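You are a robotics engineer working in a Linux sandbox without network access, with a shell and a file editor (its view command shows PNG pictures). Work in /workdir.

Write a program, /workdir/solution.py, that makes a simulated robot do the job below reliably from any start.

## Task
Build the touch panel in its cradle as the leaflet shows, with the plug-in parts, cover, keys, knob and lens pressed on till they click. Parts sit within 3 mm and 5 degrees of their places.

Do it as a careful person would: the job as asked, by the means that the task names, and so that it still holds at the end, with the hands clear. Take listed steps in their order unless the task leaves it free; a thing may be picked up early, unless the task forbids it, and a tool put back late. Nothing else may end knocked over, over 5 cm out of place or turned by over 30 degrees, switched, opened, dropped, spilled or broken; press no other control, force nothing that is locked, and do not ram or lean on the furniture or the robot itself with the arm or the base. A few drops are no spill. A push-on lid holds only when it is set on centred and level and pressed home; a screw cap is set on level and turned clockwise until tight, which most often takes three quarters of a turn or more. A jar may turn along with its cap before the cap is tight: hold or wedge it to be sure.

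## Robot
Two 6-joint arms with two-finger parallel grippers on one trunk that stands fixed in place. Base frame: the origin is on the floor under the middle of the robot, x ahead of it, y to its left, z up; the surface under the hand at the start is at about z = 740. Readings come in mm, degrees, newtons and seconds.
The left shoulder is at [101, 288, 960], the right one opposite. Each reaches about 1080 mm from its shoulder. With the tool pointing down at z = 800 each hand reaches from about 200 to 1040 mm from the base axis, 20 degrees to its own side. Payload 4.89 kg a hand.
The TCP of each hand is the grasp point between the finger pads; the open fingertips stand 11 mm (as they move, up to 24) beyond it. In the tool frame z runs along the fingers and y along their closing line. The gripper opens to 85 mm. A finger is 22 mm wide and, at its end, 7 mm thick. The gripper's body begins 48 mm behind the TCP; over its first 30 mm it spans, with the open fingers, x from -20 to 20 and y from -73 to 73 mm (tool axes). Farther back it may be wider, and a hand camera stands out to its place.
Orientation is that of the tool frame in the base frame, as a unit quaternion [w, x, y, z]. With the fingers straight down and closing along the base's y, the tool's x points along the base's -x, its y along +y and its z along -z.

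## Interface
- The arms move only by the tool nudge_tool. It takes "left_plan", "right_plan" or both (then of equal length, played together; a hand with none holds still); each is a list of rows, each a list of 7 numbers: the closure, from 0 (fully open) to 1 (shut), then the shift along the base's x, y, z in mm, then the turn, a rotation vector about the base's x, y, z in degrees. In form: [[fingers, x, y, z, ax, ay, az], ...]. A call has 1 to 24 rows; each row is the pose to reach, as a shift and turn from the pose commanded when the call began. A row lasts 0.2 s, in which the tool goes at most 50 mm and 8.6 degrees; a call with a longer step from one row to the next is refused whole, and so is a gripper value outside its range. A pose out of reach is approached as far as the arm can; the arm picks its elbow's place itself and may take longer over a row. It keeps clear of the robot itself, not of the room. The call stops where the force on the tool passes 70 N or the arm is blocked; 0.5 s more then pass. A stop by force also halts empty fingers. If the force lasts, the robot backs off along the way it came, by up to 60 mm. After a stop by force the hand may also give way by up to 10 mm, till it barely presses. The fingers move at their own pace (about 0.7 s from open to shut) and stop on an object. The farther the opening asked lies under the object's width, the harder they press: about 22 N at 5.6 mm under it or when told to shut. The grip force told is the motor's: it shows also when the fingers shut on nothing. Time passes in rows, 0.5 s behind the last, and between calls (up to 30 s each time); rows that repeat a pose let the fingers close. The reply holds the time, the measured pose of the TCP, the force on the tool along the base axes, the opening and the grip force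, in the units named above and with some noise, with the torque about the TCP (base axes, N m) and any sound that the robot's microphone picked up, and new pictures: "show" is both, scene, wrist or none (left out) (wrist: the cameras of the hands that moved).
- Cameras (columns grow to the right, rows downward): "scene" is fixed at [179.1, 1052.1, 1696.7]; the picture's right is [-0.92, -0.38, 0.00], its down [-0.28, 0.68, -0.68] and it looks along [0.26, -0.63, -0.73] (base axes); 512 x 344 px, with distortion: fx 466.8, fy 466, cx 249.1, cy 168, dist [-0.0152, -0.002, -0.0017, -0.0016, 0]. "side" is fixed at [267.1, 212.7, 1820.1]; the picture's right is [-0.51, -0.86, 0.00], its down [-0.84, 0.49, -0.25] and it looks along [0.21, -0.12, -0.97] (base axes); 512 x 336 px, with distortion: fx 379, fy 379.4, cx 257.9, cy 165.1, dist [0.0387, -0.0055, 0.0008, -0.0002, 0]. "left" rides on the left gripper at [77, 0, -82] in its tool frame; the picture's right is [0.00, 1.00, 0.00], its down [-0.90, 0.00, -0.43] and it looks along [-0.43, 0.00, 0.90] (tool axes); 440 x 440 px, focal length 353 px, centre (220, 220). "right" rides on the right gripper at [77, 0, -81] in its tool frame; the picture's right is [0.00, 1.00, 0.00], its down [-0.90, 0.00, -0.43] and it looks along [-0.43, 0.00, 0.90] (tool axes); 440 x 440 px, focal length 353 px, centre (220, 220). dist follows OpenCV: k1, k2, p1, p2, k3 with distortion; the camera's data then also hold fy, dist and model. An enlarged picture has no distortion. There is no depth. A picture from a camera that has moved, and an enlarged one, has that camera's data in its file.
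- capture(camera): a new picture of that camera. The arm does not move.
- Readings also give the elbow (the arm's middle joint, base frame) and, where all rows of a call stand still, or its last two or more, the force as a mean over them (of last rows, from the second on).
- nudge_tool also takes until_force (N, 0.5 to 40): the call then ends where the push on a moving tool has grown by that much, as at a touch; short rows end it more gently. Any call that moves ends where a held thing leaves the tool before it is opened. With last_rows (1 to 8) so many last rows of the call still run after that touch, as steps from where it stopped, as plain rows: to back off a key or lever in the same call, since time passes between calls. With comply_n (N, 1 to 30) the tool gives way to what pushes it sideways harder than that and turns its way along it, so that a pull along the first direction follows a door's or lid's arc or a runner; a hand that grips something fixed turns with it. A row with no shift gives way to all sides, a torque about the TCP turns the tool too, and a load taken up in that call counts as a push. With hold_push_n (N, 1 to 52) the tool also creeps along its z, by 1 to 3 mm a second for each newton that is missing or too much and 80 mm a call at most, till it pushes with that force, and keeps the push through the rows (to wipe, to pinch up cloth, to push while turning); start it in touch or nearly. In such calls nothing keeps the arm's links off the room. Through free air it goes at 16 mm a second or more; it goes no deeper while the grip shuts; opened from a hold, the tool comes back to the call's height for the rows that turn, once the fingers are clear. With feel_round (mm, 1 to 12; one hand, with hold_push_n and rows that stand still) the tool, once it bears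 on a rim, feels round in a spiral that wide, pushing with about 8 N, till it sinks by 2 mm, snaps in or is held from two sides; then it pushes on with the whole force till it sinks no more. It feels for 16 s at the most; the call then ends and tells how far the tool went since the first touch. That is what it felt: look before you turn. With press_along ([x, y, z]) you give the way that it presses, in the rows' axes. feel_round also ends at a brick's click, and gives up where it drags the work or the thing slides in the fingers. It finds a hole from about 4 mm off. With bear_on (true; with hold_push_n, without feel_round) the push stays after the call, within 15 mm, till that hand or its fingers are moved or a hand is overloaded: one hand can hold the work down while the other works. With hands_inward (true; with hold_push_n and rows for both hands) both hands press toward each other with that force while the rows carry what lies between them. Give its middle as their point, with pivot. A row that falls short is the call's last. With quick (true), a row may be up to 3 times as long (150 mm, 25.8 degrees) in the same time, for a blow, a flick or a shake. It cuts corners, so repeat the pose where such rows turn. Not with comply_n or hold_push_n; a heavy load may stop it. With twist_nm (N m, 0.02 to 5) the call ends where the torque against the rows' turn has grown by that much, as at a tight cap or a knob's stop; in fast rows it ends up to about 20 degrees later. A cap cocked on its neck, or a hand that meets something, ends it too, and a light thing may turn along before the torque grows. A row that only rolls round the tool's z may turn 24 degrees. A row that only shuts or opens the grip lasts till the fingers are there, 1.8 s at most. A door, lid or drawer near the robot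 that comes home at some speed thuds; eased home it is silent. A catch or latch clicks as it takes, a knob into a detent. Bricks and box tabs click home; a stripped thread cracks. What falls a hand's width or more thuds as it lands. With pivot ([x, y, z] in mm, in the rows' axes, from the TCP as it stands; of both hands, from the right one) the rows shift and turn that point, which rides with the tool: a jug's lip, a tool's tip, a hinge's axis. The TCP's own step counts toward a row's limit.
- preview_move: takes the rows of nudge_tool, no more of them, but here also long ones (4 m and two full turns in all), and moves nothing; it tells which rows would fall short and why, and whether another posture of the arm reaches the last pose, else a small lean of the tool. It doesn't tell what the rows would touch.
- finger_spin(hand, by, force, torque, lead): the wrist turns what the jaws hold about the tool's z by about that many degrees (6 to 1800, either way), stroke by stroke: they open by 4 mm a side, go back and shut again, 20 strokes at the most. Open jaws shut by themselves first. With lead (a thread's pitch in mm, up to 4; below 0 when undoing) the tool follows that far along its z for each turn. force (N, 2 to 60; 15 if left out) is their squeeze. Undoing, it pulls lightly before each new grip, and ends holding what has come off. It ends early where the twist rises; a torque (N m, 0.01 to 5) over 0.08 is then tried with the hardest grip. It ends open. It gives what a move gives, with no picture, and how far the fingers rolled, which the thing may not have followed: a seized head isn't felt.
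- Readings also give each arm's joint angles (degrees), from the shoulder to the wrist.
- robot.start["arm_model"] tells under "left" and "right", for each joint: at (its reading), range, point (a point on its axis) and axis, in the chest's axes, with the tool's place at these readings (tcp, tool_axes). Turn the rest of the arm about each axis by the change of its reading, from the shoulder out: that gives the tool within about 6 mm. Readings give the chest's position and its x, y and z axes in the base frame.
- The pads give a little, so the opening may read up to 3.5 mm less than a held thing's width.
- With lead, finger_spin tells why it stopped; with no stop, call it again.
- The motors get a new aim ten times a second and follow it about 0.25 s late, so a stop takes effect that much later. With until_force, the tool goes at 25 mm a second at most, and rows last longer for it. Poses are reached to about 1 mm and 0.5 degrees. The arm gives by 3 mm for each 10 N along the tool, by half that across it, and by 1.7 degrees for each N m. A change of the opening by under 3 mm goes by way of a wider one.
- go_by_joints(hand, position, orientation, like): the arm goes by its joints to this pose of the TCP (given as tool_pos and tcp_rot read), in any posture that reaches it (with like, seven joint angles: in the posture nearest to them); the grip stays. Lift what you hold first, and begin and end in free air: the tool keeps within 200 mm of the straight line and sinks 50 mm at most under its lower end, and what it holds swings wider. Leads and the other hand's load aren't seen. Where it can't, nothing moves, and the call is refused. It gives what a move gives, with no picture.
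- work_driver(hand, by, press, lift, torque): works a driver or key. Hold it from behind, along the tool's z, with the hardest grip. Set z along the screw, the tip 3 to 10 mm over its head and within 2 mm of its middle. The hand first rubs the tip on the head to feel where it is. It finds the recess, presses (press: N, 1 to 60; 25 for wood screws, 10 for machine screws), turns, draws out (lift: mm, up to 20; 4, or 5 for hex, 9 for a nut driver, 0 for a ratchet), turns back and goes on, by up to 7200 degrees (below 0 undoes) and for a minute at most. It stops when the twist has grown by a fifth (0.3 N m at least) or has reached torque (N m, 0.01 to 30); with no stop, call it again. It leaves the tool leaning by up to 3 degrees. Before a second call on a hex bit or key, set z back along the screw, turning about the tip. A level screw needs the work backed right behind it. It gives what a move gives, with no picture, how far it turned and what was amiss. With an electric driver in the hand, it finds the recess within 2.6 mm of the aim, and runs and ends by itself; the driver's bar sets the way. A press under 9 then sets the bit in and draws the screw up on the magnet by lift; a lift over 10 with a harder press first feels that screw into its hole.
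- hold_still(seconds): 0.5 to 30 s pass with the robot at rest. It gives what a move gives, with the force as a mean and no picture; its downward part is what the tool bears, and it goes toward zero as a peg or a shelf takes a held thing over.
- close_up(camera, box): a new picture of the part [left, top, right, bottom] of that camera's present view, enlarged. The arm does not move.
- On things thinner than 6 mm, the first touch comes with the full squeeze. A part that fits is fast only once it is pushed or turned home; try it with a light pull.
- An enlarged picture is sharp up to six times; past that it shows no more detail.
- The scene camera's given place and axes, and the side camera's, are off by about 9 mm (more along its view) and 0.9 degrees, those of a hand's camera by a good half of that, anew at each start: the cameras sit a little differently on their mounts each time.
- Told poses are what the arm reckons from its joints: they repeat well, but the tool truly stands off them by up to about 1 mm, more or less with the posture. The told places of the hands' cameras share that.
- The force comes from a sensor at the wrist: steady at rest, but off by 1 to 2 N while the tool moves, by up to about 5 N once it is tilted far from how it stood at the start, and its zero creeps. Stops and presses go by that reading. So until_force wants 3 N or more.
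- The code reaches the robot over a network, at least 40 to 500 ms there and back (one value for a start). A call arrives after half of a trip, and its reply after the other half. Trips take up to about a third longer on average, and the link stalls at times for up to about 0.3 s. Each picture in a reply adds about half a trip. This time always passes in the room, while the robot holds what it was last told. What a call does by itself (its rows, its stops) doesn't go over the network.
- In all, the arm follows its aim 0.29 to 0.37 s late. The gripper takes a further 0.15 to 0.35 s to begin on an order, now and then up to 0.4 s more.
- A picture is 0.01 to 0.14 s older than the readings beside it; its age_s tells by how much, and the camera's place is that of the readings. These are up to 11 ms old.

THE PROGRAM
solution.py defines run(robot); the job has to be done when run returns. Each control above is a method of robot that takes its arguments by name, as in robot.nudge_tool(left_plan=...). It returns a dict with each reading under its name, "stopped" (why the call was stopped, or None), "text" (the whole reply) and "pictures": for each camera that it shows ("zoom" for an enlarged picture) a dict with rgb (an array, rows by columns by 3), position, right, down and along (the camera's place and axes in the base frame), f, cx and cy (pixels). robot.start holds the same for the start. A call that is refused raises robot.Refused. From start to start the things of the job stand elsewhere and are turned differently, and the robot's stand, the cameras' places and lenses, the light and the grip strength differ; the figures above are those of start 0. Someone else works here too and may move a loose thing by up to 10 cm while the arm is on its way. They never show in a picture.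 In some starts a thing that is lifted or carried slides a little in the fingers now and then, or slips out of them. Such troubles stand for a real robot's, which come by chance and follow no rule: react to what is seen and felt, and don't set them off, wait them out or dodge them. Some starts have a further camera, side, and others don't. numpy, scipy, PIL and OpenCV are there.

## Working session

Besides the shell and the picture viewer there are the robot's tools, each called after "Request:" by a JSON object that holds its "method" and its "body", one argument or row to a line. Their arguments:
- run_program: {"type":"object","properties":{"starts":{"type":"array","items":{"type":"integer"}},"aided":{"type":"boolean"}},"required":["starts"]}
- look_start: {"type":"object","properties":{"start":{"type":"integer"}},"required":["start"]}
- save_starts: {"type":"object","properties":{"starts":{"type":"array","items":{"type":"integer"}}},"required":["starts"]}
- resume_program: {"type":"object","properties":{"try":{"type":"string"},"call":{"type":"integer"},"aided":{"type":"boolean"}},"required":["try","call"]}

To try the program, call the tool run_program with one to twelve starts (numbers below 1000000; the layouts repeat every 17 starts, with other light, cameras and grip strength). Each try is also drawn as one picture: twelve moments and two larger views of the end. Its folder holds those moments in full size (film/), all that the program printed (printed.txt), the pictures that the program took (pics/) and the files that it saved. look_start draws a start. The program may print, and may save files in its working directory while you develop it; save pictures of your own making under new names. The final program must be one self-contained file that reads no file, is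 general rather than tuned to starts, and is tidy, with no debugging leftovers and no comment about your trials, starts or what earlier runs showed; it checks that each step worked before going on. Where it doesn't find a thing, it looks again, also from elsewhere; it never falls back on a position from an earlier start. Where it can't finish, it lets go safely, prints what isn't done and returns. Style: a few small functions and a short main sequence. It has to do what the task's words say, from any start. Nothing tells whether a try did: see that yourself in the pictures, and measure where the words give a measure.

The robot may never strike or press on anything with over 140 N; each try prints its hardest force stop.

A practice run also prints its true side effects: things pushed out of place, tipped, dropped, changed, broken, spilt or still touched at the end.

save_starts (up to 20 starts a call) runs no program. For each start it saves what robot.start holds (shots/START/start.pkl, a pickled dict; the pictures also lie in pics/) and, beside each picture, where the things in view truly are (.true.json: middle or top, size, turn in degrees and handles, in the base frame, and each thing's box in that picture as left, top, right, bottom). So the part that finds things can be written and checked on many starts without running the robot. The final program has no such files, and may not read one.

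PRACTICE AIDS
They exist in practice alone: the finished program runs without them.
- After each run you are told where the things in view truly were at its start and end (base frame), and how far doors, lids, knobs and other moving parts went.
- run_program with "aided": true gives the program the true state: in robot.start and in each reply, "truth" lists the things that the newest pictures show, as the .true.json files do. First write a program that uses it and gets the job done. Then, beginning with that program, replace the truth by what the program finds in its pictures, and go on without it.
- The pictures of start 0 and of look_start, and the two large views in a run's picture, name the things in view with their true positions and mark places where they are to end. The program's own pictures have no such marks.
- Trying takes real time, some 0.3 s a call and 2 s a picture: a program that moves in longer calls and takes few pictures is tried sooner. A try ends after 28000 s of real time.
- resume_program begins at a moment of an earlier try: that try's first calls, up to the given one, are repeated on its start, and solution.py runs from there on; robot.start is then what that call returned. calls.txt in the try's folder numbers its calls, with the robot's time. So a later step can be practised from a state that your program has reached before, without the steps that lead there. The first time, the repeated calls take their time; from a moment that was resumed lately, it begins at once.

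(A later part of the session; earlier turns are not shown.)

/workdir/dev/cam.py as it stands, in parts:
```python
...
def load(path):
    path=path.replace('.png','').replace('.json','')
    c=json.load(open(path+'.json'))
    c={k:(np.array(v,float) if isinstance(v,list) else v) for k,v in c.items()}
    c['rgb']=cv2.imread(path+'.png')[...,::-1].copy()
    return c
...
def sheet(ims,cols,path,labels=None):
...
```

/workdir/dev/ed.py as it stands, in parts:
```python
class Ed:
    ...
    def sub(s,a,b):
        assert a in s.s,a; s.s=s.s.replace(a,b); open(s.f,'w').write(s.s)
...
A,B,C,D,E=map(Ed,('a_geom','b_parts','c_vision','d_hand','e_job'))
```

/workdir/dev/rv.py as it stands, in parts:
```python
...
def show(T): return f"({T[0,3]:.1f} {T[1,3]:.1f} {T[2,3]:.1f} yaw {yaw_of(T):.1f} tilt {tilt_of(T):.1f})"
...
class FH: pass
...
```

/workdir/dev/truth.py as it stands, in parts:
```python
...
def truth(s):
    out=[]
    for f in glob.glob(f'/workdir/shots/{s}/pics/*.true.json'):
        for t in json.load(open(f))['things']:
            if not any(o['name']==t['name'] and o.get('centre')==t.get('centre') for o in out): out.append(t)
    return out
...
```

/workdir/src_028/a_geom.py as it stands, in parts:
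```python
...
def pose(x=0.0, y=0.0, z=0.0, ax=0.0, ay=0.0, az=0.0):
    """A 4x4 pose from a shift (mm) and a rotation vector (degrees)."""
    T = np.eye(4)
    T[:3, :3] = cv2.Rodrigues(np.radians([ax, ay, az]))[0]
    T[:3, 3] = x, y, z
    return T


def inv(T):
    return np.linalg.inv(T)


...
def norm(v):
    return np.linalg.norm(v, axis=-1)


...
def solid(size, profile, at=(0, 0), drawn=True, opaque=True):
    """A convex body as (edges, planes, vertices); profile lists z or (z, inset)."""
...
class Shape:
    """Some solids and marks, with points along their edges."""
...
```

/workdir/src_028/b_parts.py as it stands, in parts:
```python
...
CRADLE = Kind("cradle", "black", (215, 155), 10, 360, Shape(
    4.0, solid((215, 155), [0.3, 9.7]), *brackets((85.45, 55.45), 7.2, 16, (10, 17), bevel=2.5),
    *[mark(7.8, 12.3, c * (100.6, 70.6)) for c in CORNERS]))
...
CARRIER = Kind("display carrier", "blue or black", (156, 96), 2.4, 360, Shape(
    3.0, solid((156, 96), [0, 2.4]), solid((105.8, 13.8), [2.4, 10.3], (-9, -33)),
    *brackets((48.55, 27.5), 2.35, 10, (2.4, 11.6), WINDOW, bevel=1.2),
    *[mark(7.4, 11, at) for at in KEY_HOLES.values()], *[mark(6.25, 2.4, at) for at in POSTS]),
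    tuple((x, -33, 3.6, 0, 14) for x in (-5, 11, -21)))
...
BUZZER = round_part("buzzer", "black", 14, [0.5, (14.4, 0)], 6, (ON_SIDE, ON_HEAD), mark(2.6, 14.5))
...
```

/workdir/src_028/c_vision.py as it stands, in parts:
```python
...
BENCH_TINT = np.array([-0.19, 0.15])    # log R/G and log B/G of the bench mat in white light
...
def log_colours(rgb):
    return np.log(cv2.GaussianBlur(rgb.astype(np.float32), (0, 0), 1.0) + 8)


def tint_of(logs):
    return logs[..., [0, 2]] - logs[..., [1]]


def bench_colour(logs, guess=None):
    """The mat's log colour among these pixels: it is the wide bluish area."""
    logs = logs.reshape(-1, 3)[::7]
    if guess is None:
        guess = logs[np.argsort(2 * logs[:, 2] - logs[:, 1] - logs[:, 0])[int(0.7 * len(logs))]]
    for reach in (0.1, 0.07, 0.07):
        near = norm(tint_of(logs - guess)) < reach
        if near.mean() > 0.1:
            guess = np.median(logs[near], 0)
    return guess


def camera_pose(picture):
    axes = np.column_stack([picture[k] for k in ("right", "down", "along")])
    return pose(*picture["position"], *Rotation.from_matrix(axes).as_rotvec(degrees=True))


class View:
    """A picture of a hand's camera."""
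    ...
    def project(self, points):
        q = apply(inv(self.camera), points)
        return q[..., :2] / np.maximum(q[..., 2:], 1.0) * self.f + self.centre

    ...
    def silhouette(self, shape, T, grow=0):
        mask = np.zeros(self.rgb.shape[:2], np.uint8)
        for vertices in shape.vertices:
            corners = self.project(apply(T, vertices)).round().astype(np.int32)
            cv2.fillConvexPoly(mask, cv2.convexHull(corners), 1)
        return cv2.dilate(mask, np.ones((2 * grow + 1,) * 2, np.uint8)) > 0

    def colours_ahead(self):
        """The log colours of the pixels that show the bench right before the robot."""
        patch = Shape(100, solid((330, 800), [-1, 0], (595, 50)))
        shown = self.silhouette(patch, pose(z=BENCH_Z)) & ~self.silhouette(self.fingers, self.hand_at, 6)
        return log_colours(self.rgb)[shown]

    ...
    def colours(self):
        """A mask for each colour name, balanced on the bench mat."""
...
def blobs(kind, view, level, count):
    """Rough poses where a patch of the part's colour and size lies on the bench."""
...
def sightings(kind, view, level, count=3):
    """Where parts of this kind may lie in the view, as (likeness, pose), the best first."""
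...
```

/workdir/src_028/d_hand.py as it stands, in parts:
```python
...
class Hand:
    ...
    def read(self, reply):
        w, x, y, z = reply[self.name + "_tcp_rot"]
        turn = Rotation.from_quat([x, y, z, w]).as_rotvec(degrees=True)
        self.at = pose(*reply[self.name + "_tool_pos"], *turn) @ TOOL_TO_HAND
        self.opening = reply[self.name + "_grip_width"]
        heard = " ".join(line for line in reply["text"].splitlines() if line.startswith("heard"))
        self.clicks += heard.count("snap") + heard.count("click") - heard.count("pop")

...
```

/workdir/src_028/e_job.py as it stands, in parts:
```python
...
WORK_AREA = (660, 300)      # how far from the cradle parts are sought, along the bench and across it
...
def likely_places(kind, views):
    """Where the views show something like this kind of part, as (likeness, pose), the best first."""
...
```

View /workdir/view/s.png

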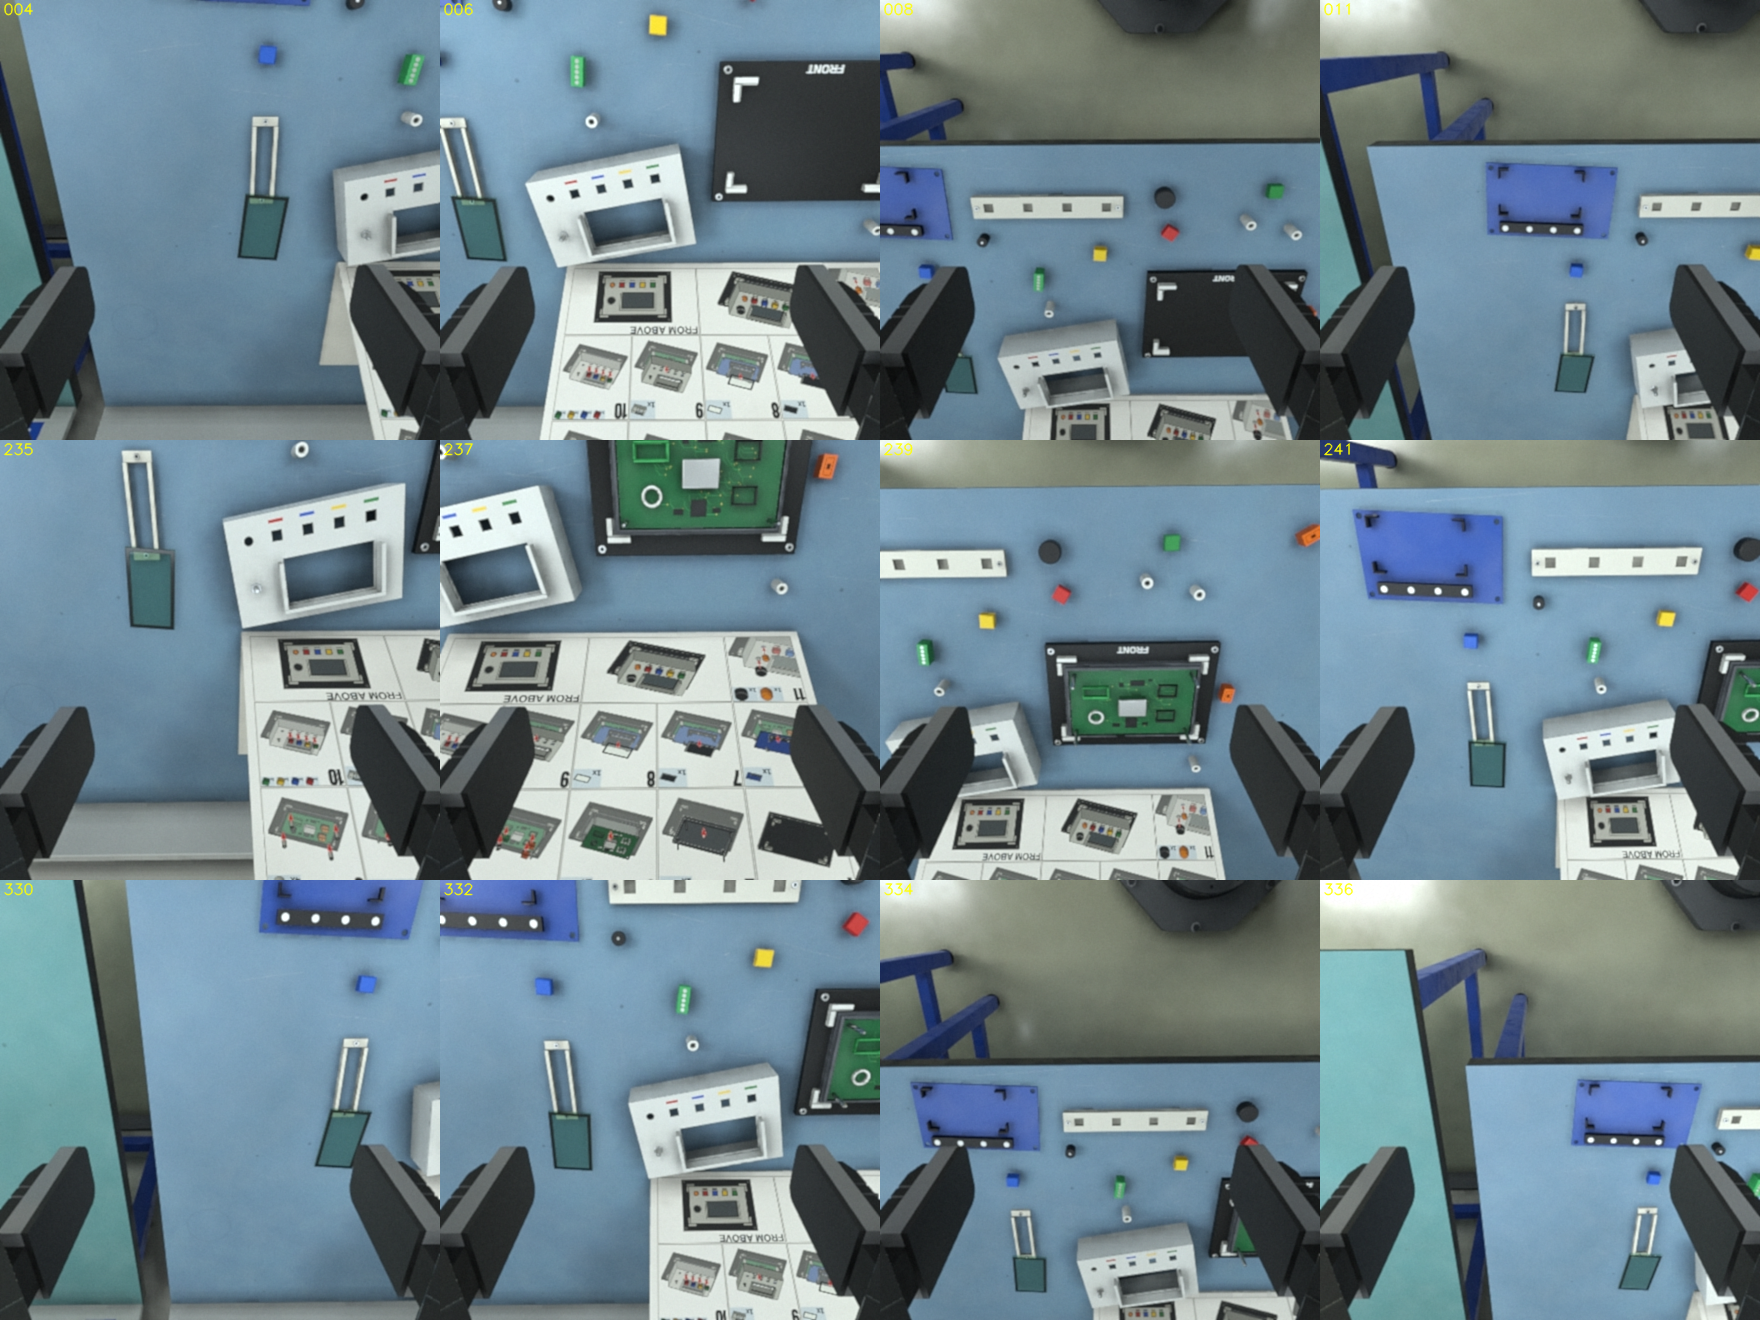

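```bash
cd /workdir && cat > dev/fin.py <<'P'
"""views of a run of the final build (no meta.pkl)"""
exec(open('/workdir/dev/rv.py').read().split("if __name__")[0])
def fviews(run,names,mat=None):
    d=f'/workdir/runs/{run}/pics/'
    vs=[]
    for n in names:
        side=n.split('_')[1]
        first=sorted(f for f in glob.glob(d+f'*_{side}.png') if '/000' not in f)[0]
        mount=inv(pose(590,-450 if side=='right' else 670,1060))@camera_pose(C.load(first))
        p=C.load(d+n);h=FH();h.mount=mount;h.at=camera_pose(p)@inv(mount);h.opening=85.;h.mat=mat;h.load=None;h.name=side
        v=View(h,p);v.n=n;vs.append(v)
    if mat is None:
        mat=bench_colour(np.concatenate([v.colours_ahead() for v in vs]))
        for v in vs: v.hand.mat=mat
    return vs
P
cat > /tmp/a.py <<'P'
exec(open('/workdir/dev/fin.py').read())
vs=fviews('028_start205',[f+'_right' for f in ['004','006','008','011']])
vs+=fviews('028_start205',[f+'_right' for f in ['241','332','334']],vs[0].hand.mat)
print(vs[0].hand.mat,np.exp(vs[0].hand.mat)-8)
ims=[]
for v in vs:
    print(v.n,[(round(m,2),show(T)) for m,T in sightings(BUZZER,v,740,2)])
    u=v.project(np.array([480,-320,750.])).astype(int)
    if min(u)<14: continue
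    logs=log_colours(v.rgb);b=bench_colour(logs,v.hand.mat);logs-=b
    sl=np.s_[u[1]-14:u[1]+14,u[0]-14:u[0]+14]
    L=logs[sl].reshape(-1,3);k=np.argsort(L.mean(1))[:60]
    t=tint_of(L[k])+BENCH_TINT
    print('   bench',(np.exp(b)-8).round(),'rgb',np.median(v.rgb[sl].reshape(-1,3)[k],0),'tint',np.median(t,0).round(2),'strength',np.percentile(norm(t),[10,50,90]).round(2),'light',np.percentile(L[k].mean(1),[10,50,90]).round(2))
    ims+=[cv2.resize(x,(224,224),interpolation=cv2.INTER_NEAREST) for x in (v.rgb[sl],np.dstack([v.colours['black'][sl],v.colours['blue'][sl],v.colours['bench'][sl]]).astype(np.uint8)*255)]
C.sheet(ims,6,'/workdir/view/s.png')
P
python3 /tmp/a.py
```

```text
[4.7684994 5.0080805 5.145348 ] [109.74242 141.61726 163.63123]
004_right [(0.4, '(721.7 -223.6 740.0 yaw 0.0 tilt 0.0)'), (0.32, '(777.0 -637.1 740.0 yaw 0.0 tilt 0.0)')]
   bench [108. 139. 159.] rgb [41. 53. 58.] tint [-0.11  0.11] strength [0.06 0.16 0.28] light [-1.01 -0.81 -0.68]
006_right [(0.41, '(723.6 -212.0 740.0 yaw -0.0 tilt 0.0)'), (0.32, '(777.3 -356.2 740.0 yaw 0.0 tilt 0.0)')]
   bench [119. 153. 176.] rgb [35.5 47.5 54.5] tint [-0.19  0.16] strength [0.09 0.25 0.29] light [-1.17 -0.97 -0.75]
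008_right [(0.29, '(400.0 -98.4 740.0 yaw 0.0 tilt 0.0)'), (0.28, '(407.7 -87.5 740.0 yaw 0.0 tilt 0.0)')]
   bench [103. 133. 154.] rgb [31.5 40.5 44. ] tint [-0.17  0.13] strength [0.07 0.21 0.31] light [-1.43 -0.98 -0.65]
011_right [(0.3, '(513.0 -257.2 740.0 yaw -0.0 tilt 0.0)'), (0.3, '(516.9 -636.1 740.0 yaw 0.0 tilt 0.0)')]
   bench [113. 146. 168.] rgb [54.  62.  67.5] tint [-0.09  0.1 ] strength [0.07 0.14 0.24] light [-1.11 -0.68 -0.53]
241_right [(0.31, '(408.6 -105.9 740.0 yaw -0.0 tilt 0.0)'), (0.29, '(618.2 -505.5 740.0 yaw 0.0 tilt 0.0)')]
   bench [123. 159. 183.] rgb [64. 73. 78.] tint [-0.08  0.09] strength [0.07 0.12 0.18] light [-0.75 -0.62 -0.53]
332_right [(0.31, '(728.0 -465.9 740.0 yaw 0.0 tilt 0.0)'), (0.3, '(726.7 -85.8 740.0 yaw -0.0 tilt 0.0)')]
   bench [114. 147. 169.] rgb [58. 63. 67.] tint [-0.04  0.08] strength [0.05 0.09 0.15] light [-0.73 -0.69 -0.64]
334_right [(0.34, '(396.9 -103.3 740.0 yaw 0.0 tilt 0.0)'), (0.31, '(411.9 -94.6 740.0 yaw 0.0 tilt 0.0)')]
   bench [107. 138. 160.] rgb [47.5 52.5 58. ] tint [-0.12  0.13] strength [0.07 0.17 0.27] light [-1.33 -0.83 -0.55]
```

View /workdir/view/s.png

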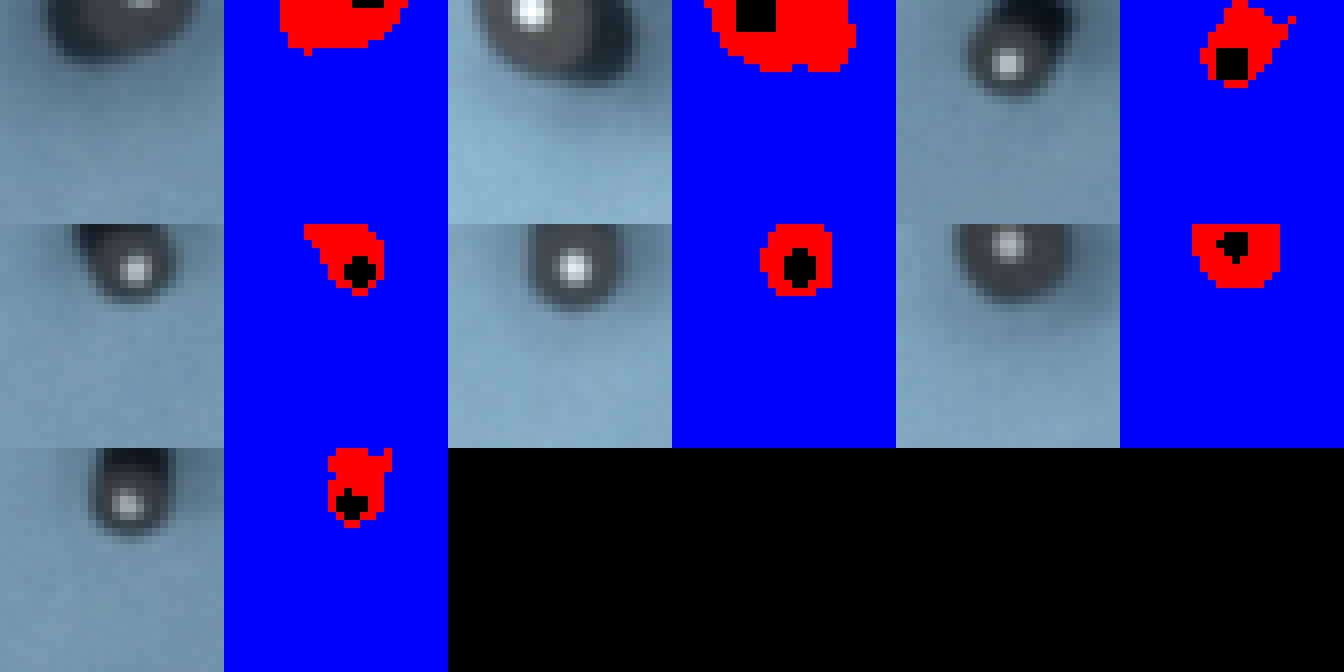

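```bash
cd /workdir && ls shots | tr '\n' ' '; ls runs | cut -d_ -f1 | uniq -c | tr '\n' ' '; ls shots/1/pics; head -c 700 shots/1/pics/*right.true.json; ls dev
```

```text
0 1 10 11 12 13 14 15 16 2 3 4 5 6 7 8 9       1 002       1 003       1 004       1 005       9 006       2 007       1 008       1 009      12 010       1 011       1 012       1 013       1 014       1 015       1 016       3 017      12 018       1 019       1 020      12 021      12 022       6 023      10 024       8 025       8 026       7 027      12 028 000_left.json
000_left.png
000_left.true.json
000_right.json
000_right.png
000_right.true.json
000_scene.json
000_scene.png
000_scene.true.json
000_side.json
000_side.png
000_side.true.json
{"time_s": 0.0, "things": [{"name": "back shell", "centre": [703.0, 249.0, 761.0], "size": [170.0, 110.0, 43.0], "yaw": -113.0, "tilt": 0, "foot_top_z": [740.0, 783.0]}, {"name": "circuit board", "centre": [515.0, 222.0, 747.0], "size": [156.0, 96.0, 14.0], "yaw": -83.0, "tilt": 0, "foot_top_z": [740.0, 754.0]}, {"name": "spacer", "centre": [590.0, -242.0, 751.0], "size": [12.0, 12.0, 22.0], "yaw": -37.0, "tilt": 0, "foot_top_z": [740.0, 762.0], "box": [387, 153, 408, 170]}, {"name": "spacer", "centre": [455.0, 12.0, 751.0], "size": [12.0, 12.0, 22.0], "yaw": -98.0, "tilt": 0, "foot_top_z": [740.0, 762.0]}, {"name": "spacer", "centre": [722.0, 95.0, 751.0], "size": [12.0, 12.0, 22.0], "yaw":X7.pkl
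ba0.py
c2.sh
c3.sh
cam.py
cases.py
cf.sh
col.py
ctx.sh
dims.py
ed.py
ep.py
fb.py
fin.py
geom0.py
green.py
grip7.pkl
lib0.py
lumpset.py
off.py
ortho.py
panes.py
plan.py
press.py
rel.py
rel2.py
rel3.py
restudy.py
rv.py
sheet.py
slides.py
st.py
t1.py
term.py
truth.py
tum.py
views7.pkl
views7c.pkl
```

Request:
{"method": "save_starts", "body": {
  "starts": [300,301,302,303,304,305,306,307,308,309,310,311,312,313,314,315,316,317,318,205]
}}

```text
shots/300: start.pkl, pics/000_scene.true.json, pics/000_right.true.json, pics/000_left.true.json, pics/000_side.true.json
shots/301: start.pkl, pics/000_scene.true.json, pics/000_right.true.json, pics/000_left.true.json, pics/000_side.true.json
shots/302: start.pkl, pics/000_scene.true.json, pics/000_right.true.json, pics/000_left.true.json, pics/000_side.true.json
shots/303: start.pkl, pics/000_scene.true.json, pics/000_right.true.json, pics/000_left.true.json, pics/000_side.true.json
shots/304: start.pkl, pics/000_scene.true.json, pics/000_right.true.json, pics/000_left.true.json, pics/000_side.true.json
shots/305: start.pkl, pics/000_scene.true.json, pics/000_right.true.json, pics/000_left.true.json, pics/000_side.true.json
shots/306: start.pkl, pics/000_scene.true.json, pics/000_right.true.json, pics/000_left.true.json, pics/000_side.true.json
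shots/307: start.pkl, pics/000_scene.true.json, pics/000_right.true.json, pics/000_left.true.json, pics/000_side.true.json
shots/308: start.pkl, pics/000_scene.true.json, pics/000_right.true.json, pics/000_left.true.json, pics/000_side.true.json
shots/309: start.pkl, pics/000_scene.true.json, pics/000_right.true.json, pics/000_left.true.json, pics/000_side.true.json
shots/310: start.pkl, pics/000_scene.true.json, pics/000_right.true.json, pics/000_left.true.json, pics/000_side.true.json
shots/311: start.pkl, pics/000_scene.true.json, pics/000_right.true.json, pics/000_left.true.json, pics/000_side.true.json
shots/312: start.pkl, pics/000_scene.true.json, pics/000_right.true.json, pics/000_left.true.json, pics/000_side.true.json
shots/313: start.pkl, pics/000_scene.true.json, pics/000_right.true.json, pics/000_left.true.json, pics/000_side.true.json
shots/314: start.pkl, pics/000_scene.true.json, pics/000_right.true.json, pics/000_left.true.json, pics/000_side.true.json
shots/315: start.pkl, pics/000_scene.true.json, pics/000_right.true.json, pics/000_left.true.json, pics/000_side.true.json
shots/316: start.pkl, pics/000_scene.true.json, pics/000_right.true.json, pics/000_left.true.json, pics/000_side.true.json
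shots/317: start.pkl, pics/000_scene.true.json, pics/000_right.true.json, pics/000_left.true.json, pics/000_side.true.json
shots/318: start.pkl, pics/000_scene.true.json, pics/000_right.true.json, pics/000_left.true.json, pics/000_side.true.json
shots/205: start.pkl, pics/000_scene.true.json, pics/000_right.true.json, pics/000_left.true.json, pics/000_side.true.json
```

```bash
cd /workdir && cat dev/truth.py | head -30; python3 - <<'P'
import json,glob
for s in (1,205):
    names={}
    for f in glob.glob(f'/workdir/shots/{s}/pics/*.true.json'):
        for t in json.load(open(f))['things']: names[(t['name'],tuple(t.get('centre',t.get('top',()))))]=1
    print(sorted(names))
P
```

```text
import json,glob,pickle
def truth(s):
    out=[]
    for f in glob.glob(f'/workdir/shots/{s}/pics/*.true.json'):
        for t in json.load(open(f))['things']:
            if not any(o['name']==t['name'] and o.get('centre')==t.get('centre') for o in out): out.append(t)
    return out
if __name__=='__main__':
    for s in range(17):
        d=pickle.load(open(f'/workdir/shots/{s}/start.pkl','rb'))
        print('==',s,d['left_tool_pos'],d['right_tool_pos'],d['chest position'],list(d['pictures']),d['pictures']['scene']['position'])
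        for t in sorted(truth(s),key=lambda t:t['name']):
            print('  ',t['name'],t.get('centre'),t.get('size'),t.get('yaw'),t.get('tilt'),t.get('foot_top_z'),{k:v for k,v in t.items() if k not in('name','centre','size','yaw','tilt','foot_top_z','box')} or '')
[('back shell', (703.0, 249.0, 761.0)), ('buzzer', (480.0, -320.0, 747.0)), ('circuit board', (515.0, 222.0, 747.0)), ('cover glass', (726.0, -398.0, 746.0)), ('display carrier', (431.0, -438.0, 746.0)), ('display module', (641.0, 405.0, 751.0)), ('front cover', (689.0, -222.0, 768.0)), ('green key cap', (415.0, 37.0, 748.0)), ('relay', (409.0, 184.0, 748.0)), ('relay', (604.0, 125.0, 748.0)), ('spacer', (455.0, 12.0, 751.0)), ('spacer', (469.0, 71.0, 751.0)), ('spacer', (590.0, -242.0, 751.0)), ('spacer', (722.0, 95.0, 751.0)), ('terminal block', (541.0, -254.0, 748.0)), ('yellow key cap', (500.0, -171.0, 748.0))]
[('back shell', (703.0, 249.0, 761.0)), ('buzzer', (480.0, -320.0, 747.0)), ('circuit board', (515.0, 222.0, 747.0)), ('cover glass', (726.0, -398.0, 746.0)), ('display carrier', (431.0, -438.0, 746.0)), ('display module', (641.0, 405.0, 751.0)), ('front cover', (689.0, -222.0, 768.0)), ('green key cap', (415.0, 37.0, 748.0)), ('relay', (409.0, 184.0, 748.0)), ('relay', (604.0, 125.0, 748.0)), ('spacer', (455.0, 12.0, 751.0)), ('spacer', (469.0, 71.0, 751.0)), ('spacer', (590.0, -242.0, 751.0)), ('spacer', (722.0, 95.0, 751.0)), ('terminal block', (541.0, -254.0, 748.0)), ('yellow key cap', (500.0, -171.0, 748.0))]
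```

```bash
cd /workdir && cat > dev/sv.py <<'P'
"""survey benchmark: sv.py BLUR kind.. ; prints the weakest true leads"""
import os
os.environ['OMP_NUM_THREADS']=os.environ['OPENBLAS_NUM_THREADS']='1'
exec(open('/workdir/dev/fin.py').read())
from truth import truth
from multiprocessing import Pool
cv2.setNumThreads(1)
blur=float(sys.argv[1]);names=[n for n in KINDS if n!='cradle' and (len(sys.argv)<3 or any(a in n for a in sys.argv[2:]))]
runs={}
for d in sorted(glob.glob('/workdir/runs/0[123]*')):
    if os.path.basename(d)>='018' and os.path.exists(d+'/pics/004_right.png'): runs[int(d.split('start')[1])]=os.path.basename(d)
def survey(run):
    vs=[]
    for side,n in(('right',4),('left',6)):
        fs=sorted(os.path.basename(f)[:-4] for f in glob.glob(f'/workdir/runs/{run}/pics/0[0-2]?_{side}.png'))[1:n+1]
        vs+=fviews(run,fs)
    if blur:
        for v in vs: v.rgb=cv2.GaussianBlur(v.rgb,(0,0),blur)
    return vs
def job(s):
    vs=survey(runs[s]);c=likely_places(CRADLE,vs)[0][1];out={}
    for n in names:
        L=likely_places(KINDS[n],vs)
        out[n]=[(m,T[:2,3]) for m,T in L if (np.abs((inv(c)@T)[:2,3])<WORK_AREA).all() and not (np.abs((inv(c)@T)[:2,3])<np.array(CRADLE.size)/2-3).all()]
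    return out
if __name__=='__main__':
    t0=time.time()
    with Pool(2) as p: R=dict(zip(runs,p.map(job,list(runs),1)))
    print(len(R),'starts',round(time.time()-t0),'s')
    ex='/workdir/dev/extra.pkl';extra=pickle.load(open(ex,'rb')) if os.path.exists(ex) else {}
    for n in names:
        rows=[]
        for s in R:
            P=[t['centre'][:2] for t in truth(s%17) if t['name']==n]
            if not P:
                if (s%17,n) not in extra:
                    al=[x for u in R if u%17==s%17 for x in R[u][n]]
                    extra[s%17,n]=max(al,key=lambda x:sum(m**3 for m,q in al if norm(q-x[1])<20))[1]
                P=[extra[s%17,n]]
            r=22 if KINDS[n].small else 35
            false=[m for m,q in R[s][n] if min(norm(q-p) for p in P)>r]
            for p in P:
                m=max([m for m,q in R[s][n] if norm(q-p)<=r],default=0)
                rows.append((round(m,2),sum(f>m for f in false),s))
        rows.sort()
        print(f'{n:16} median {np.median([r[0] for r in rows]):.2f} missed {sum(r[0]==0 for r in rows)} outranked {sum(r[1]>0 for r in rows)}/{len(rows)} max {max(r[1] for r in rows)} worst',rows[:5])
    pickle.dump(extra,open(ex,'wb'))
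P
python3 dev/sv.py 0
```

```text
Still running in the background as job /tmp/bash_jobs.1000/420d3569dd8b (pid 1233).
```

```bash
cat /tmp/bash_jobs.1000/420d3569dd8b/std*
```

```text
37 starts 1122 s
back shell       median 0.83 missed 0 outranked 0/37 max 0 worst [(0.64, 0, 9), (0.66, 0, 27), (0.66, 0, 206), (0.7, 0, 214), (0.71, 0, 13)]
circuit board    median 0.96 missed 0 outranked 0/37 max 0 worst [(0.73, 0, 4), (0.9, 0, 105), (0.9, 0, 207), (0.94, 0, 8), (0.94, 0, 12)]
buzzer           median 0.83 missed 3 outranked 5/37 max 15 worst [(0, 12, 210), (0, 14, 13), (0, 15, 205), (0.53, 1, 27), (0.54, 1, 102)]
terminal block   median 0.93 missed 1 outranked 1/37 max 7 worst [(0, 7, 0), (0.78, 0, 209), (0.83, 0, 5), (0.84, 0, 104), (0.85, 0, 27)]
relay            median 0.81 missed 0 outranked 0/74 max 0 worst [(0.47, 0, 27), (0.65, 0, 102), (0.67, 0, 102), (0.7, 0, 16), (0.7, 0, 210)]
spacer           median 0.85 missed 0 outranked 4/148 max 1 worst [(0.6, 1, 109), (0.63, 0, 211), (0.65, 0, 7), (0.7, 1, 6), (0.71, 1, 2)]
display carrier  median 0.91 missed 1 outranked 1/37 max 1 worst [(0, 1, 214), (0.76, 0, 0), (0.8, 0, 27), (0.81, 0, 102), (0.84, 0, 109)]
display module   median 0.87 missed 0 outranked 0/37 max 0 worst [(0.58, 0, 2), (0.6, 0, 111), (0.69, 0, 16), (0.7, 0, 6), (0.75, 0, 13)]
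cover glass      median 0.91 missed 1 outranked 1/37 max 6 worst [(0, 6, 0), (0.82, 0, 102), (0.85, 0, 14), (0.85, 0, 15), (0.87, 0, 5)]
front cover      median 0.88 missed 1 outranked 1/37 max 2 worst [(0, 2, 0), (0.77, 0, 11), (0.78, 0, 5), (0.78, 0, 205), (0.82, 0, 3)]
green key cap    median 0.92 missed 0 outranked 1/37 max 1 worst [(0.39, 1, 208), (0.59, 0, 4), (0.83, 0, 7), (0.85, 0, 110), (0.85, 0, 113)]
yellow key cap   median 0.79 missed 1 outranked 0/37 max 0 worst [(0, 0, 0), (0.66, 0, 3), (0.66, 0, 208), (0.67, 0, 207), (0.71, 0, 210)]
blue key cap     median 0.92 missed 0 outranked 0/37 max 0 worst [(0.85, 0, 105), (0.86, 0, 205), (0.88, 0, 16), (0.88, 0, 113), (0.88, 0, 208)]
red key cap      median 0.90 missed 1 outranked 0/37 max 0 worst [(0, 0, 0), (0.81, 0, 110), (0.83, 0, 5), (0.83, 0, 112), (0.84, 0, 8)]
lens             median 0.88 missed 0 outranked 1/37 max 1 worst [(0.59, 0, 9), (0.61, 1, 27), (0.73, 0, 206), (0.73, 0, 208), (0.74, 0, 18)]
knob             median 0.98 missed 0 outranked 0/37 max 0 worst [(0.79, 0, 27), (0.8, 0, 206), (0.86, 0, 9), (0.89, 0, 105), (0.93, 0, 5)]
```

```bash
cd /workdir && python3 - <<'P'
import sys;sys.path.insert(0,'dev')
from truth import truth
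print([t['centre'] for t in truth(10) if 'carrier' in t['name']])
s=open('dev/sv.py').read()
s=s.replace("c=likely_places(CRADLE,vs)[0][1];out={}","out={};cf=f'/tmp/cradle{s}.npy'\n    if not os.path.exists(cf): np.save(cf,likely_places(CRADLE,vs)[0][1])\n    c=np.load(cf)")
s=s.replace("if os.path.basename(d)>='018' and","if os.path.basename(d)>='018' and not d.endswith('start0') and")
open('dev/sv.py','w').write(s)
P
ls -d runs/*start0; ls $(ls -d runs/*start0 | tail -1)/pics | grep png | head -16 | tr '\n' ' '; cat dev/ed.py; python3 dev/sv.py 0 buzzer; python3 dev/sv.py 0.8 buzzer knob
```

```text
[[445.0, -184.0, 746.0]]
runs/006_start0
runs/010_start0
runs/017_start0
runs/023_start0
runs/025_start0
runs/026_start0
000_left.png 000_right.png 000_scene.png 000_side.png 004_right.png 006_right.png 009_right.png 011_right.png 015_left.png 017_left.png 020_left.png 022_left.png 025_left.png 027_left.png 031_left.png 035_left.png class Ed:
    def __init__(s,f): s.f='/workdir/src/'+f+'.py'; s.s=open(s.f).read()
    def sub(s,a,b):
        assert a in s.s,a; s.s=s.s.replace(a,b); open(s.f,'w').write(s.s)
    def cut(s,a,b,new):
        i=s.s.index(a); j=s.s.index(b,i+1) if b else len(s.s); s.s=s.s[:i]+new+s.s[j:]; open(s.f,'w').write(s.s)
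A,B,C,D,E=map(Ed,('a_geom','b_parts','c_vision','d_hand','e_job'))
36 starts 105 s
buzzer           median 0.82 missed 3 outranked 5/36 max 15 worst [(0, 12, 210), (0, 14, 13), (0, 15, 205), (0.53, 1, 27), (0.54, 1, 102)]
36 starts 64 s
buzzer           median 0.78 missed 4 outranked 4/36 max 15 worst [(0, 12, 210), (0, 13, 27), (0, 15, 102), (0, 15, 205), (0.48, 0, 208)]
knob             median 0.95 missed 0 outranked 0/36 max 0 worst [(0.76, 0, 27), (0.76, 0, 206), (0.78, 0, 9), (0.85, 0, 105), (0.89, 0, 5)]
```

```bash
cd /workdir && cat > /tmp/a.py <<'P'
import sys;sys.argv=['',0]
exec(open('/workdir/dev/sv.py').read().split("if __name__=='__main__':\n    t0")[0])
for run in('026_start0','025_start0','028_start214'):
    vs=survey(run);print(run,[v.hand_at[:3,3].round() for v in vs[:4]],vs[0].hand.mount[:3,3].round(1),np.exp(vs[0].hand.mat).round())
ims=[]
for v in vs[1:4]+vs[7:8]:
    print(v.n,[(round(m,2),show(T)) for m,T in sightings(CARRIER,v,740,2)],[show(T) for T in blobs(CARRIER,v,740,4)])
    ims+=[v.rgb,np.dstack([v.colours['black'],v.colours['blue'],v.colours['bench']]).astype(np.uint8)*255]
C.sheet(ims,4,'/workdir/view/s.png')
P
python3 /tmp/a.py
```

```text
026_start0 [array([ 590., -450., 1060.]), array([ 590., -169., 1060.]), array([ 330., -171., 1060.]), array([ 330., -450., 1060.])] [-76.7   0.3  81.3] [ 89. 125. 125.]
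025_start0 [array([ 590., -450., 1060.]), array([ 590., -170., 1060.]), array([ 330., -170., 1059.]), array([ 330., -450., 1060.])] [-76.5   0.2  81.3] [139. 161. 177.]
028_start214 [array([ 590., -450., 1060.]), array([ 590., -170., 1060.]), array([ 330., -170., 1059.]), array([ 330., -450., 1060.])] [-76.6   0.   81.3] [125. 147. 163.]
006_right [] []
009_right [(0.18, '(255.1 -111.7 738.8 yaw -90.0 tilt 0.0)'), (0.14, '(277.7 -8.3 742.9 yaw 75.7 tilt 0.0)')] ['(256.6 -103.4 740.0 yaw 90.0 tilt 0.0)', '(269.7 5.7 740.0 yaw 72.0 tilt 0.0)', '(269.7 -299.7 740.0 yaw 102.0 tilt 0.0)']
011_right [(0.17, '(258.1 -288.9 738.6 yaw -89.9 tilt 0.0)'), (0.1, '(617.9 -493.6 740.7 yaw -148.7 tilt 0.0)')] ['(256.2 -304.2 740.0 yaw 90.0 tilt 0.0)', '(627.1 -474.4 740.0 yaw 24.0 tilt 0.0)', '(448.2 -478.8 740.0 yaw 24.0 tilt 0.0)']
022_left [(0.32, '(548.4 145.9 746.8 yaw 0.3 tilt 0.0)'), (0.26, '(558.8 270.1 735.5 yaw -177.9 tilt 0.0)')] ['(554.0 148.6 740.0 yaw 0.0 tilt 0.0)', '(549.6 257.7 740.0 yaw 174.0 tilt 0.0)', '(257.2 209.7 740.0 yaw 90.0 tilt 0.0)', '(257.2 96.2 740.0 yaw 84.0 tilt 0.0)']
```

View /workdir/view/s.png

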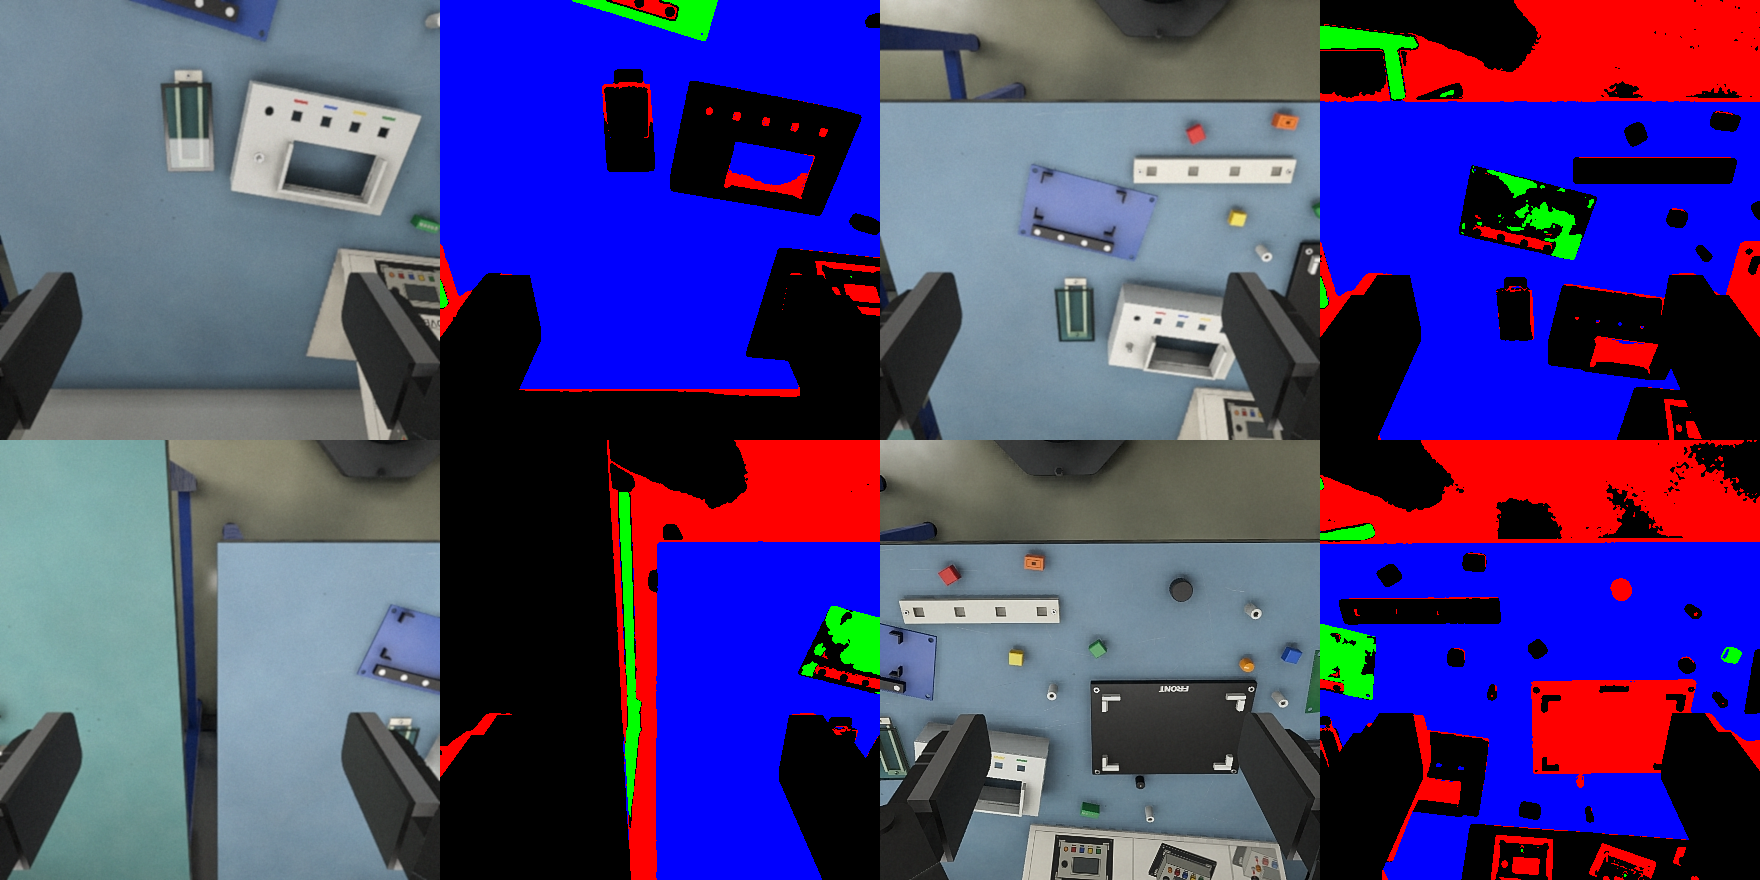

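```bash
cd /workdir && cat > /tmp/a.py <<'P'
import sys;sys.argv=['',0]
exec(open('/workdir/dev/sv.py').read().split("if __name__=='__main__':\n    t0")[0])
ims=[]
for run in('026_start0','025_start0'):
    vs=survey(run)
    for v in vs[:4]:
        patch = Shape(100, solid((330, 800), [-1, 0], (595, 50)))
        sh=v.silhouette(patch,pose(z=740));im=v.rgb.copy();im[cv2.Canny(sh.astype(np.uint8)*255,50,100)>0]=255,0,0
        ims.append(cv2.resize(im,(300,300),interpolation=cv2.INTER_AREA));print(v.n,len(v.colours_ahead()))
C.sheet(ims,4,'/workdir/view/s.png')
P
python3 /tmp/a.py; python3 -c "
import pickle,numpy as np
for r in ('026_start0','025_start0'):
    m=pickle.load(open(f'/workdir/runs/{r}/meta.pkl','rb'))
    print({(v['hand'],tuple(np.exp(v['mat']).round().tolist())) for k,v in m.items() if isinstance(k,int) and v['mat'] is not None})"
```

```text
004_right 34142
006_right 98685
009_right 54711
011_right 18548
004_right 34035
006_right 98556
009_right 54804
011_right 18422
{('right', (139.0, 161.0, 177.0)), ('left', (131.0, 154.0, 173.0))}
{('left', (133.0, 157.0, 176.0)), ('right', (134.0, 155.0, 170.0)), ('right', (140.0, 162.0, 177.0)), ('left', (128.0, 151.0, 169.0)), ('right', (137.0, 158.0, 173.0)), ('right', (139.0, 161.0, 177.0)), ('left', (130.0, 153.0, 171.0)), ('left', (131.0, 154.0, 173.0))}
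```

View /workdir/view/s.png

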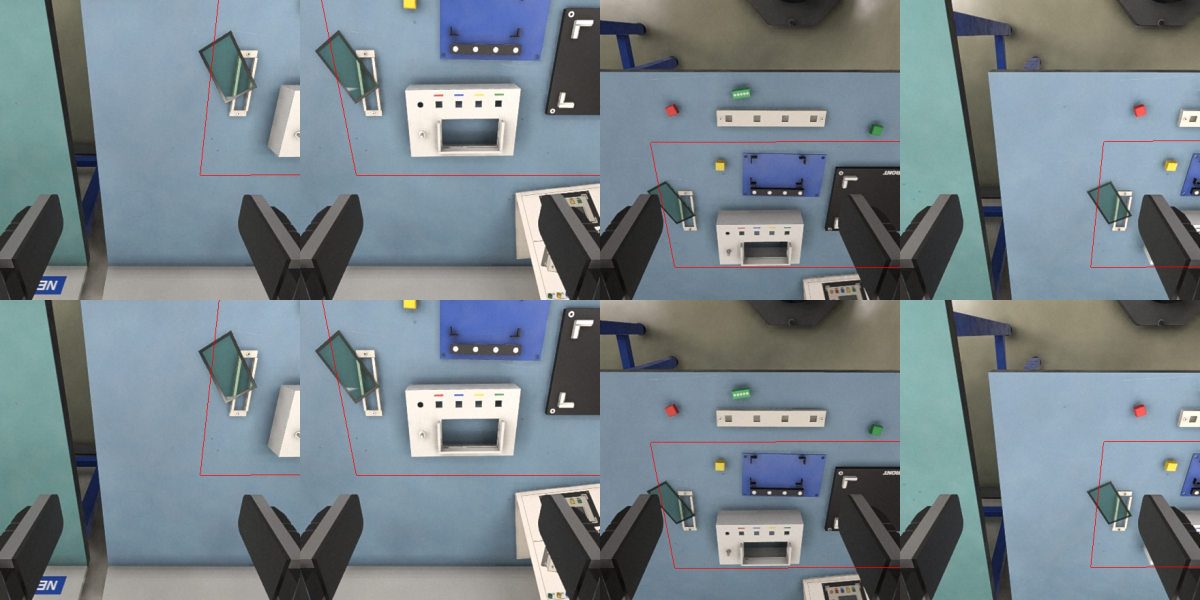

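```bash
cd /workdir && python3 - <<'P'
exec(open('dev/ed.py').read())
C.sub("""        guess = logs[np.argsort(2 * logs[:, 2] - logs[:, 1] - logs[:, 0])[int(0.7 * len(logs))]]
""","""        by_blueness = logs[np.argsort(logs @ (-1, -1, 2))]
        guess = np.median(by_blueness[int(0.6 * len(logs)):int(0.8 * len(logs))], 0)
""")
P
cat > /tmp/a.py <<'P'
import sys;sys.argv=['',0]
exec(open('/workdir/dev/sv.py').read().split("if __name__=='__main__':\n    t0")[0])
extra=pickle.load(open('/workdir/dev/extra.pkl','rb'))
from collections import defaultdict
S=defaultdict(list)
for s,run in runs.items():
    vs=survey(run)
    for v in vs:
        logs=log_colours(v.rgb);logs-=bench_colour(logs,v.hand.mat);tint=tint_of(logs)+BENCH_TINT;light=logs.mean(-1)
        for t in truth(s%17):
            k=KINDS[t['name']]
            if k.small: continue
            T=pose(*t['centre'][:2],t['foot_top_z'][0],az=t['yaw'])
            m=cv2.erode(v.silhouette(k.shape,T).astype(np.uint8),np.ones((15,15)))>0
            m&=v.colours['any']
            if m.sum()<600: continue
            tt=np.median(tint[m],0)
            S[k.name].append((np.degrees(np.arctan2(tt[1],tt[0])),norm(tt),np.median(light[m]),v.colours[k.colour][m].mean(),s))
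for n,r in S.items():
    r=np.array(r);print(n,len(r))
    for i,l in enumerate(('hue','sat','light','share')): print('   ',l,np.percentile(r[:,i],[0,2,10,50,90,98,100]).round(2),int(r[r[:,i].argmin(),4]),int(r[r[:,i].argmax(),4]))
r=np.array(S['display carrier']);print(r[np.argsort(r[:,1])[:10]].round(2))
P
python3 /tmp/a.py
```

```text
display carrier 148
    hue [ 96.74 109.42 110.7  113.65 116.87 117.75 139.1 ] 209 205
    sat [0.03 0.23 0.44 0.54 0.62 0.65 0.65] 209 13
    light [-1.26 -0.57 -0.34 -0.21 -0.09 -0.05  0.05] 5 4
    share [0.24 0.71 0.83 0.92 0.99 1.   1.  ] 205 4
cover glass 109
    hue [-179.58 -177.37  158.2   171.75  174.42  176.86  178.61] 109 2
    sat [0.06 0.07 0.11 0.36 0.38 0.39 0.4 ] 211 9
    light [-0.65 -0.63 -0.52 -0.4   0.09  0.23  0.31] 104 4
    share [0.87 0.91 0.95 1.   1.   1.   1.  ] 210 1
front cover 164
    hue [-178.64 -170.95  -76.02  130.91  156.28  168.09  177.99] 102 16
    sat [0.   0.   0.   0.02 0.04 0.06 0.07] 110 113
    light [-0.3  -0.15 -0.01  0.23  0.39  0.44  0.48] 205 14
    share [0.26 0.59 0.66 0.75 0.97 1.   1.  ] 205 12
back shell 151
    hue [ 97.49 101.04 103.23 108.38 113.93 117.65 123.36] 13 210
    sat [0.05 0.05 0.05 0.06 0.08 0.08 0.09] 102 112
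    light [-0.94 -0.49 -0.38 -0.32 -0.2  -0.14 -0.08] 214 4
    share [0.83 0.95 0.98 1.   1.   1.   1.  ] 112 1
circuit board 156
    hue [-152.57 -151.22 -150.4  -148.92 -147.93 -146.85 -145.61] 211 102
    sat [0.22 0.28 0.34 0.55 0.7  0.75 0.95] 8 211
    light [-0.77 -0.71 -0.63 -0.49 -0.32 -0.25 -0.16] 26 4
    share [0.22 0.51 0.68 0.83 0.89 0.98 1.  ] 8 211
display module 115
    hue [ 66.83  87.67 108.19 128.09 134.01 135.23 143.03] 210 211
    sat [0.03 0.03 0.05 0.1  0.13 0.16 0.19] 8 15
    light [-1.22 -1.18 -1.11 -1.   -0.18  0.19  0.32] 214 210
    share [0.87 0.98 1.   1.   1.   1.   1.  ] 112 1
[[ 96.74   0.03  -0.48   0.98 209.  ]
 [100.18   0.04  -0.49   0.78  18.  ]
 [108.11   0.04  -1.26   0.95   5.  ]
 [111.92   0.24  -0.74   0.84   2.  ]
 [139.1    0.27  -0.08   0.24 205.  ]
 [111.12   0.39  -0.01   0.38 214.  ]
 [111.89   0.4   -0.14   0.68 214.  ]
 [109.5    0.42  -0.06   0.81   4.  ]
 [109.76   0.42   0.05   0.8    4.  ]
 [113.07   0.43  -0.08   0.9  112.  ]]
```

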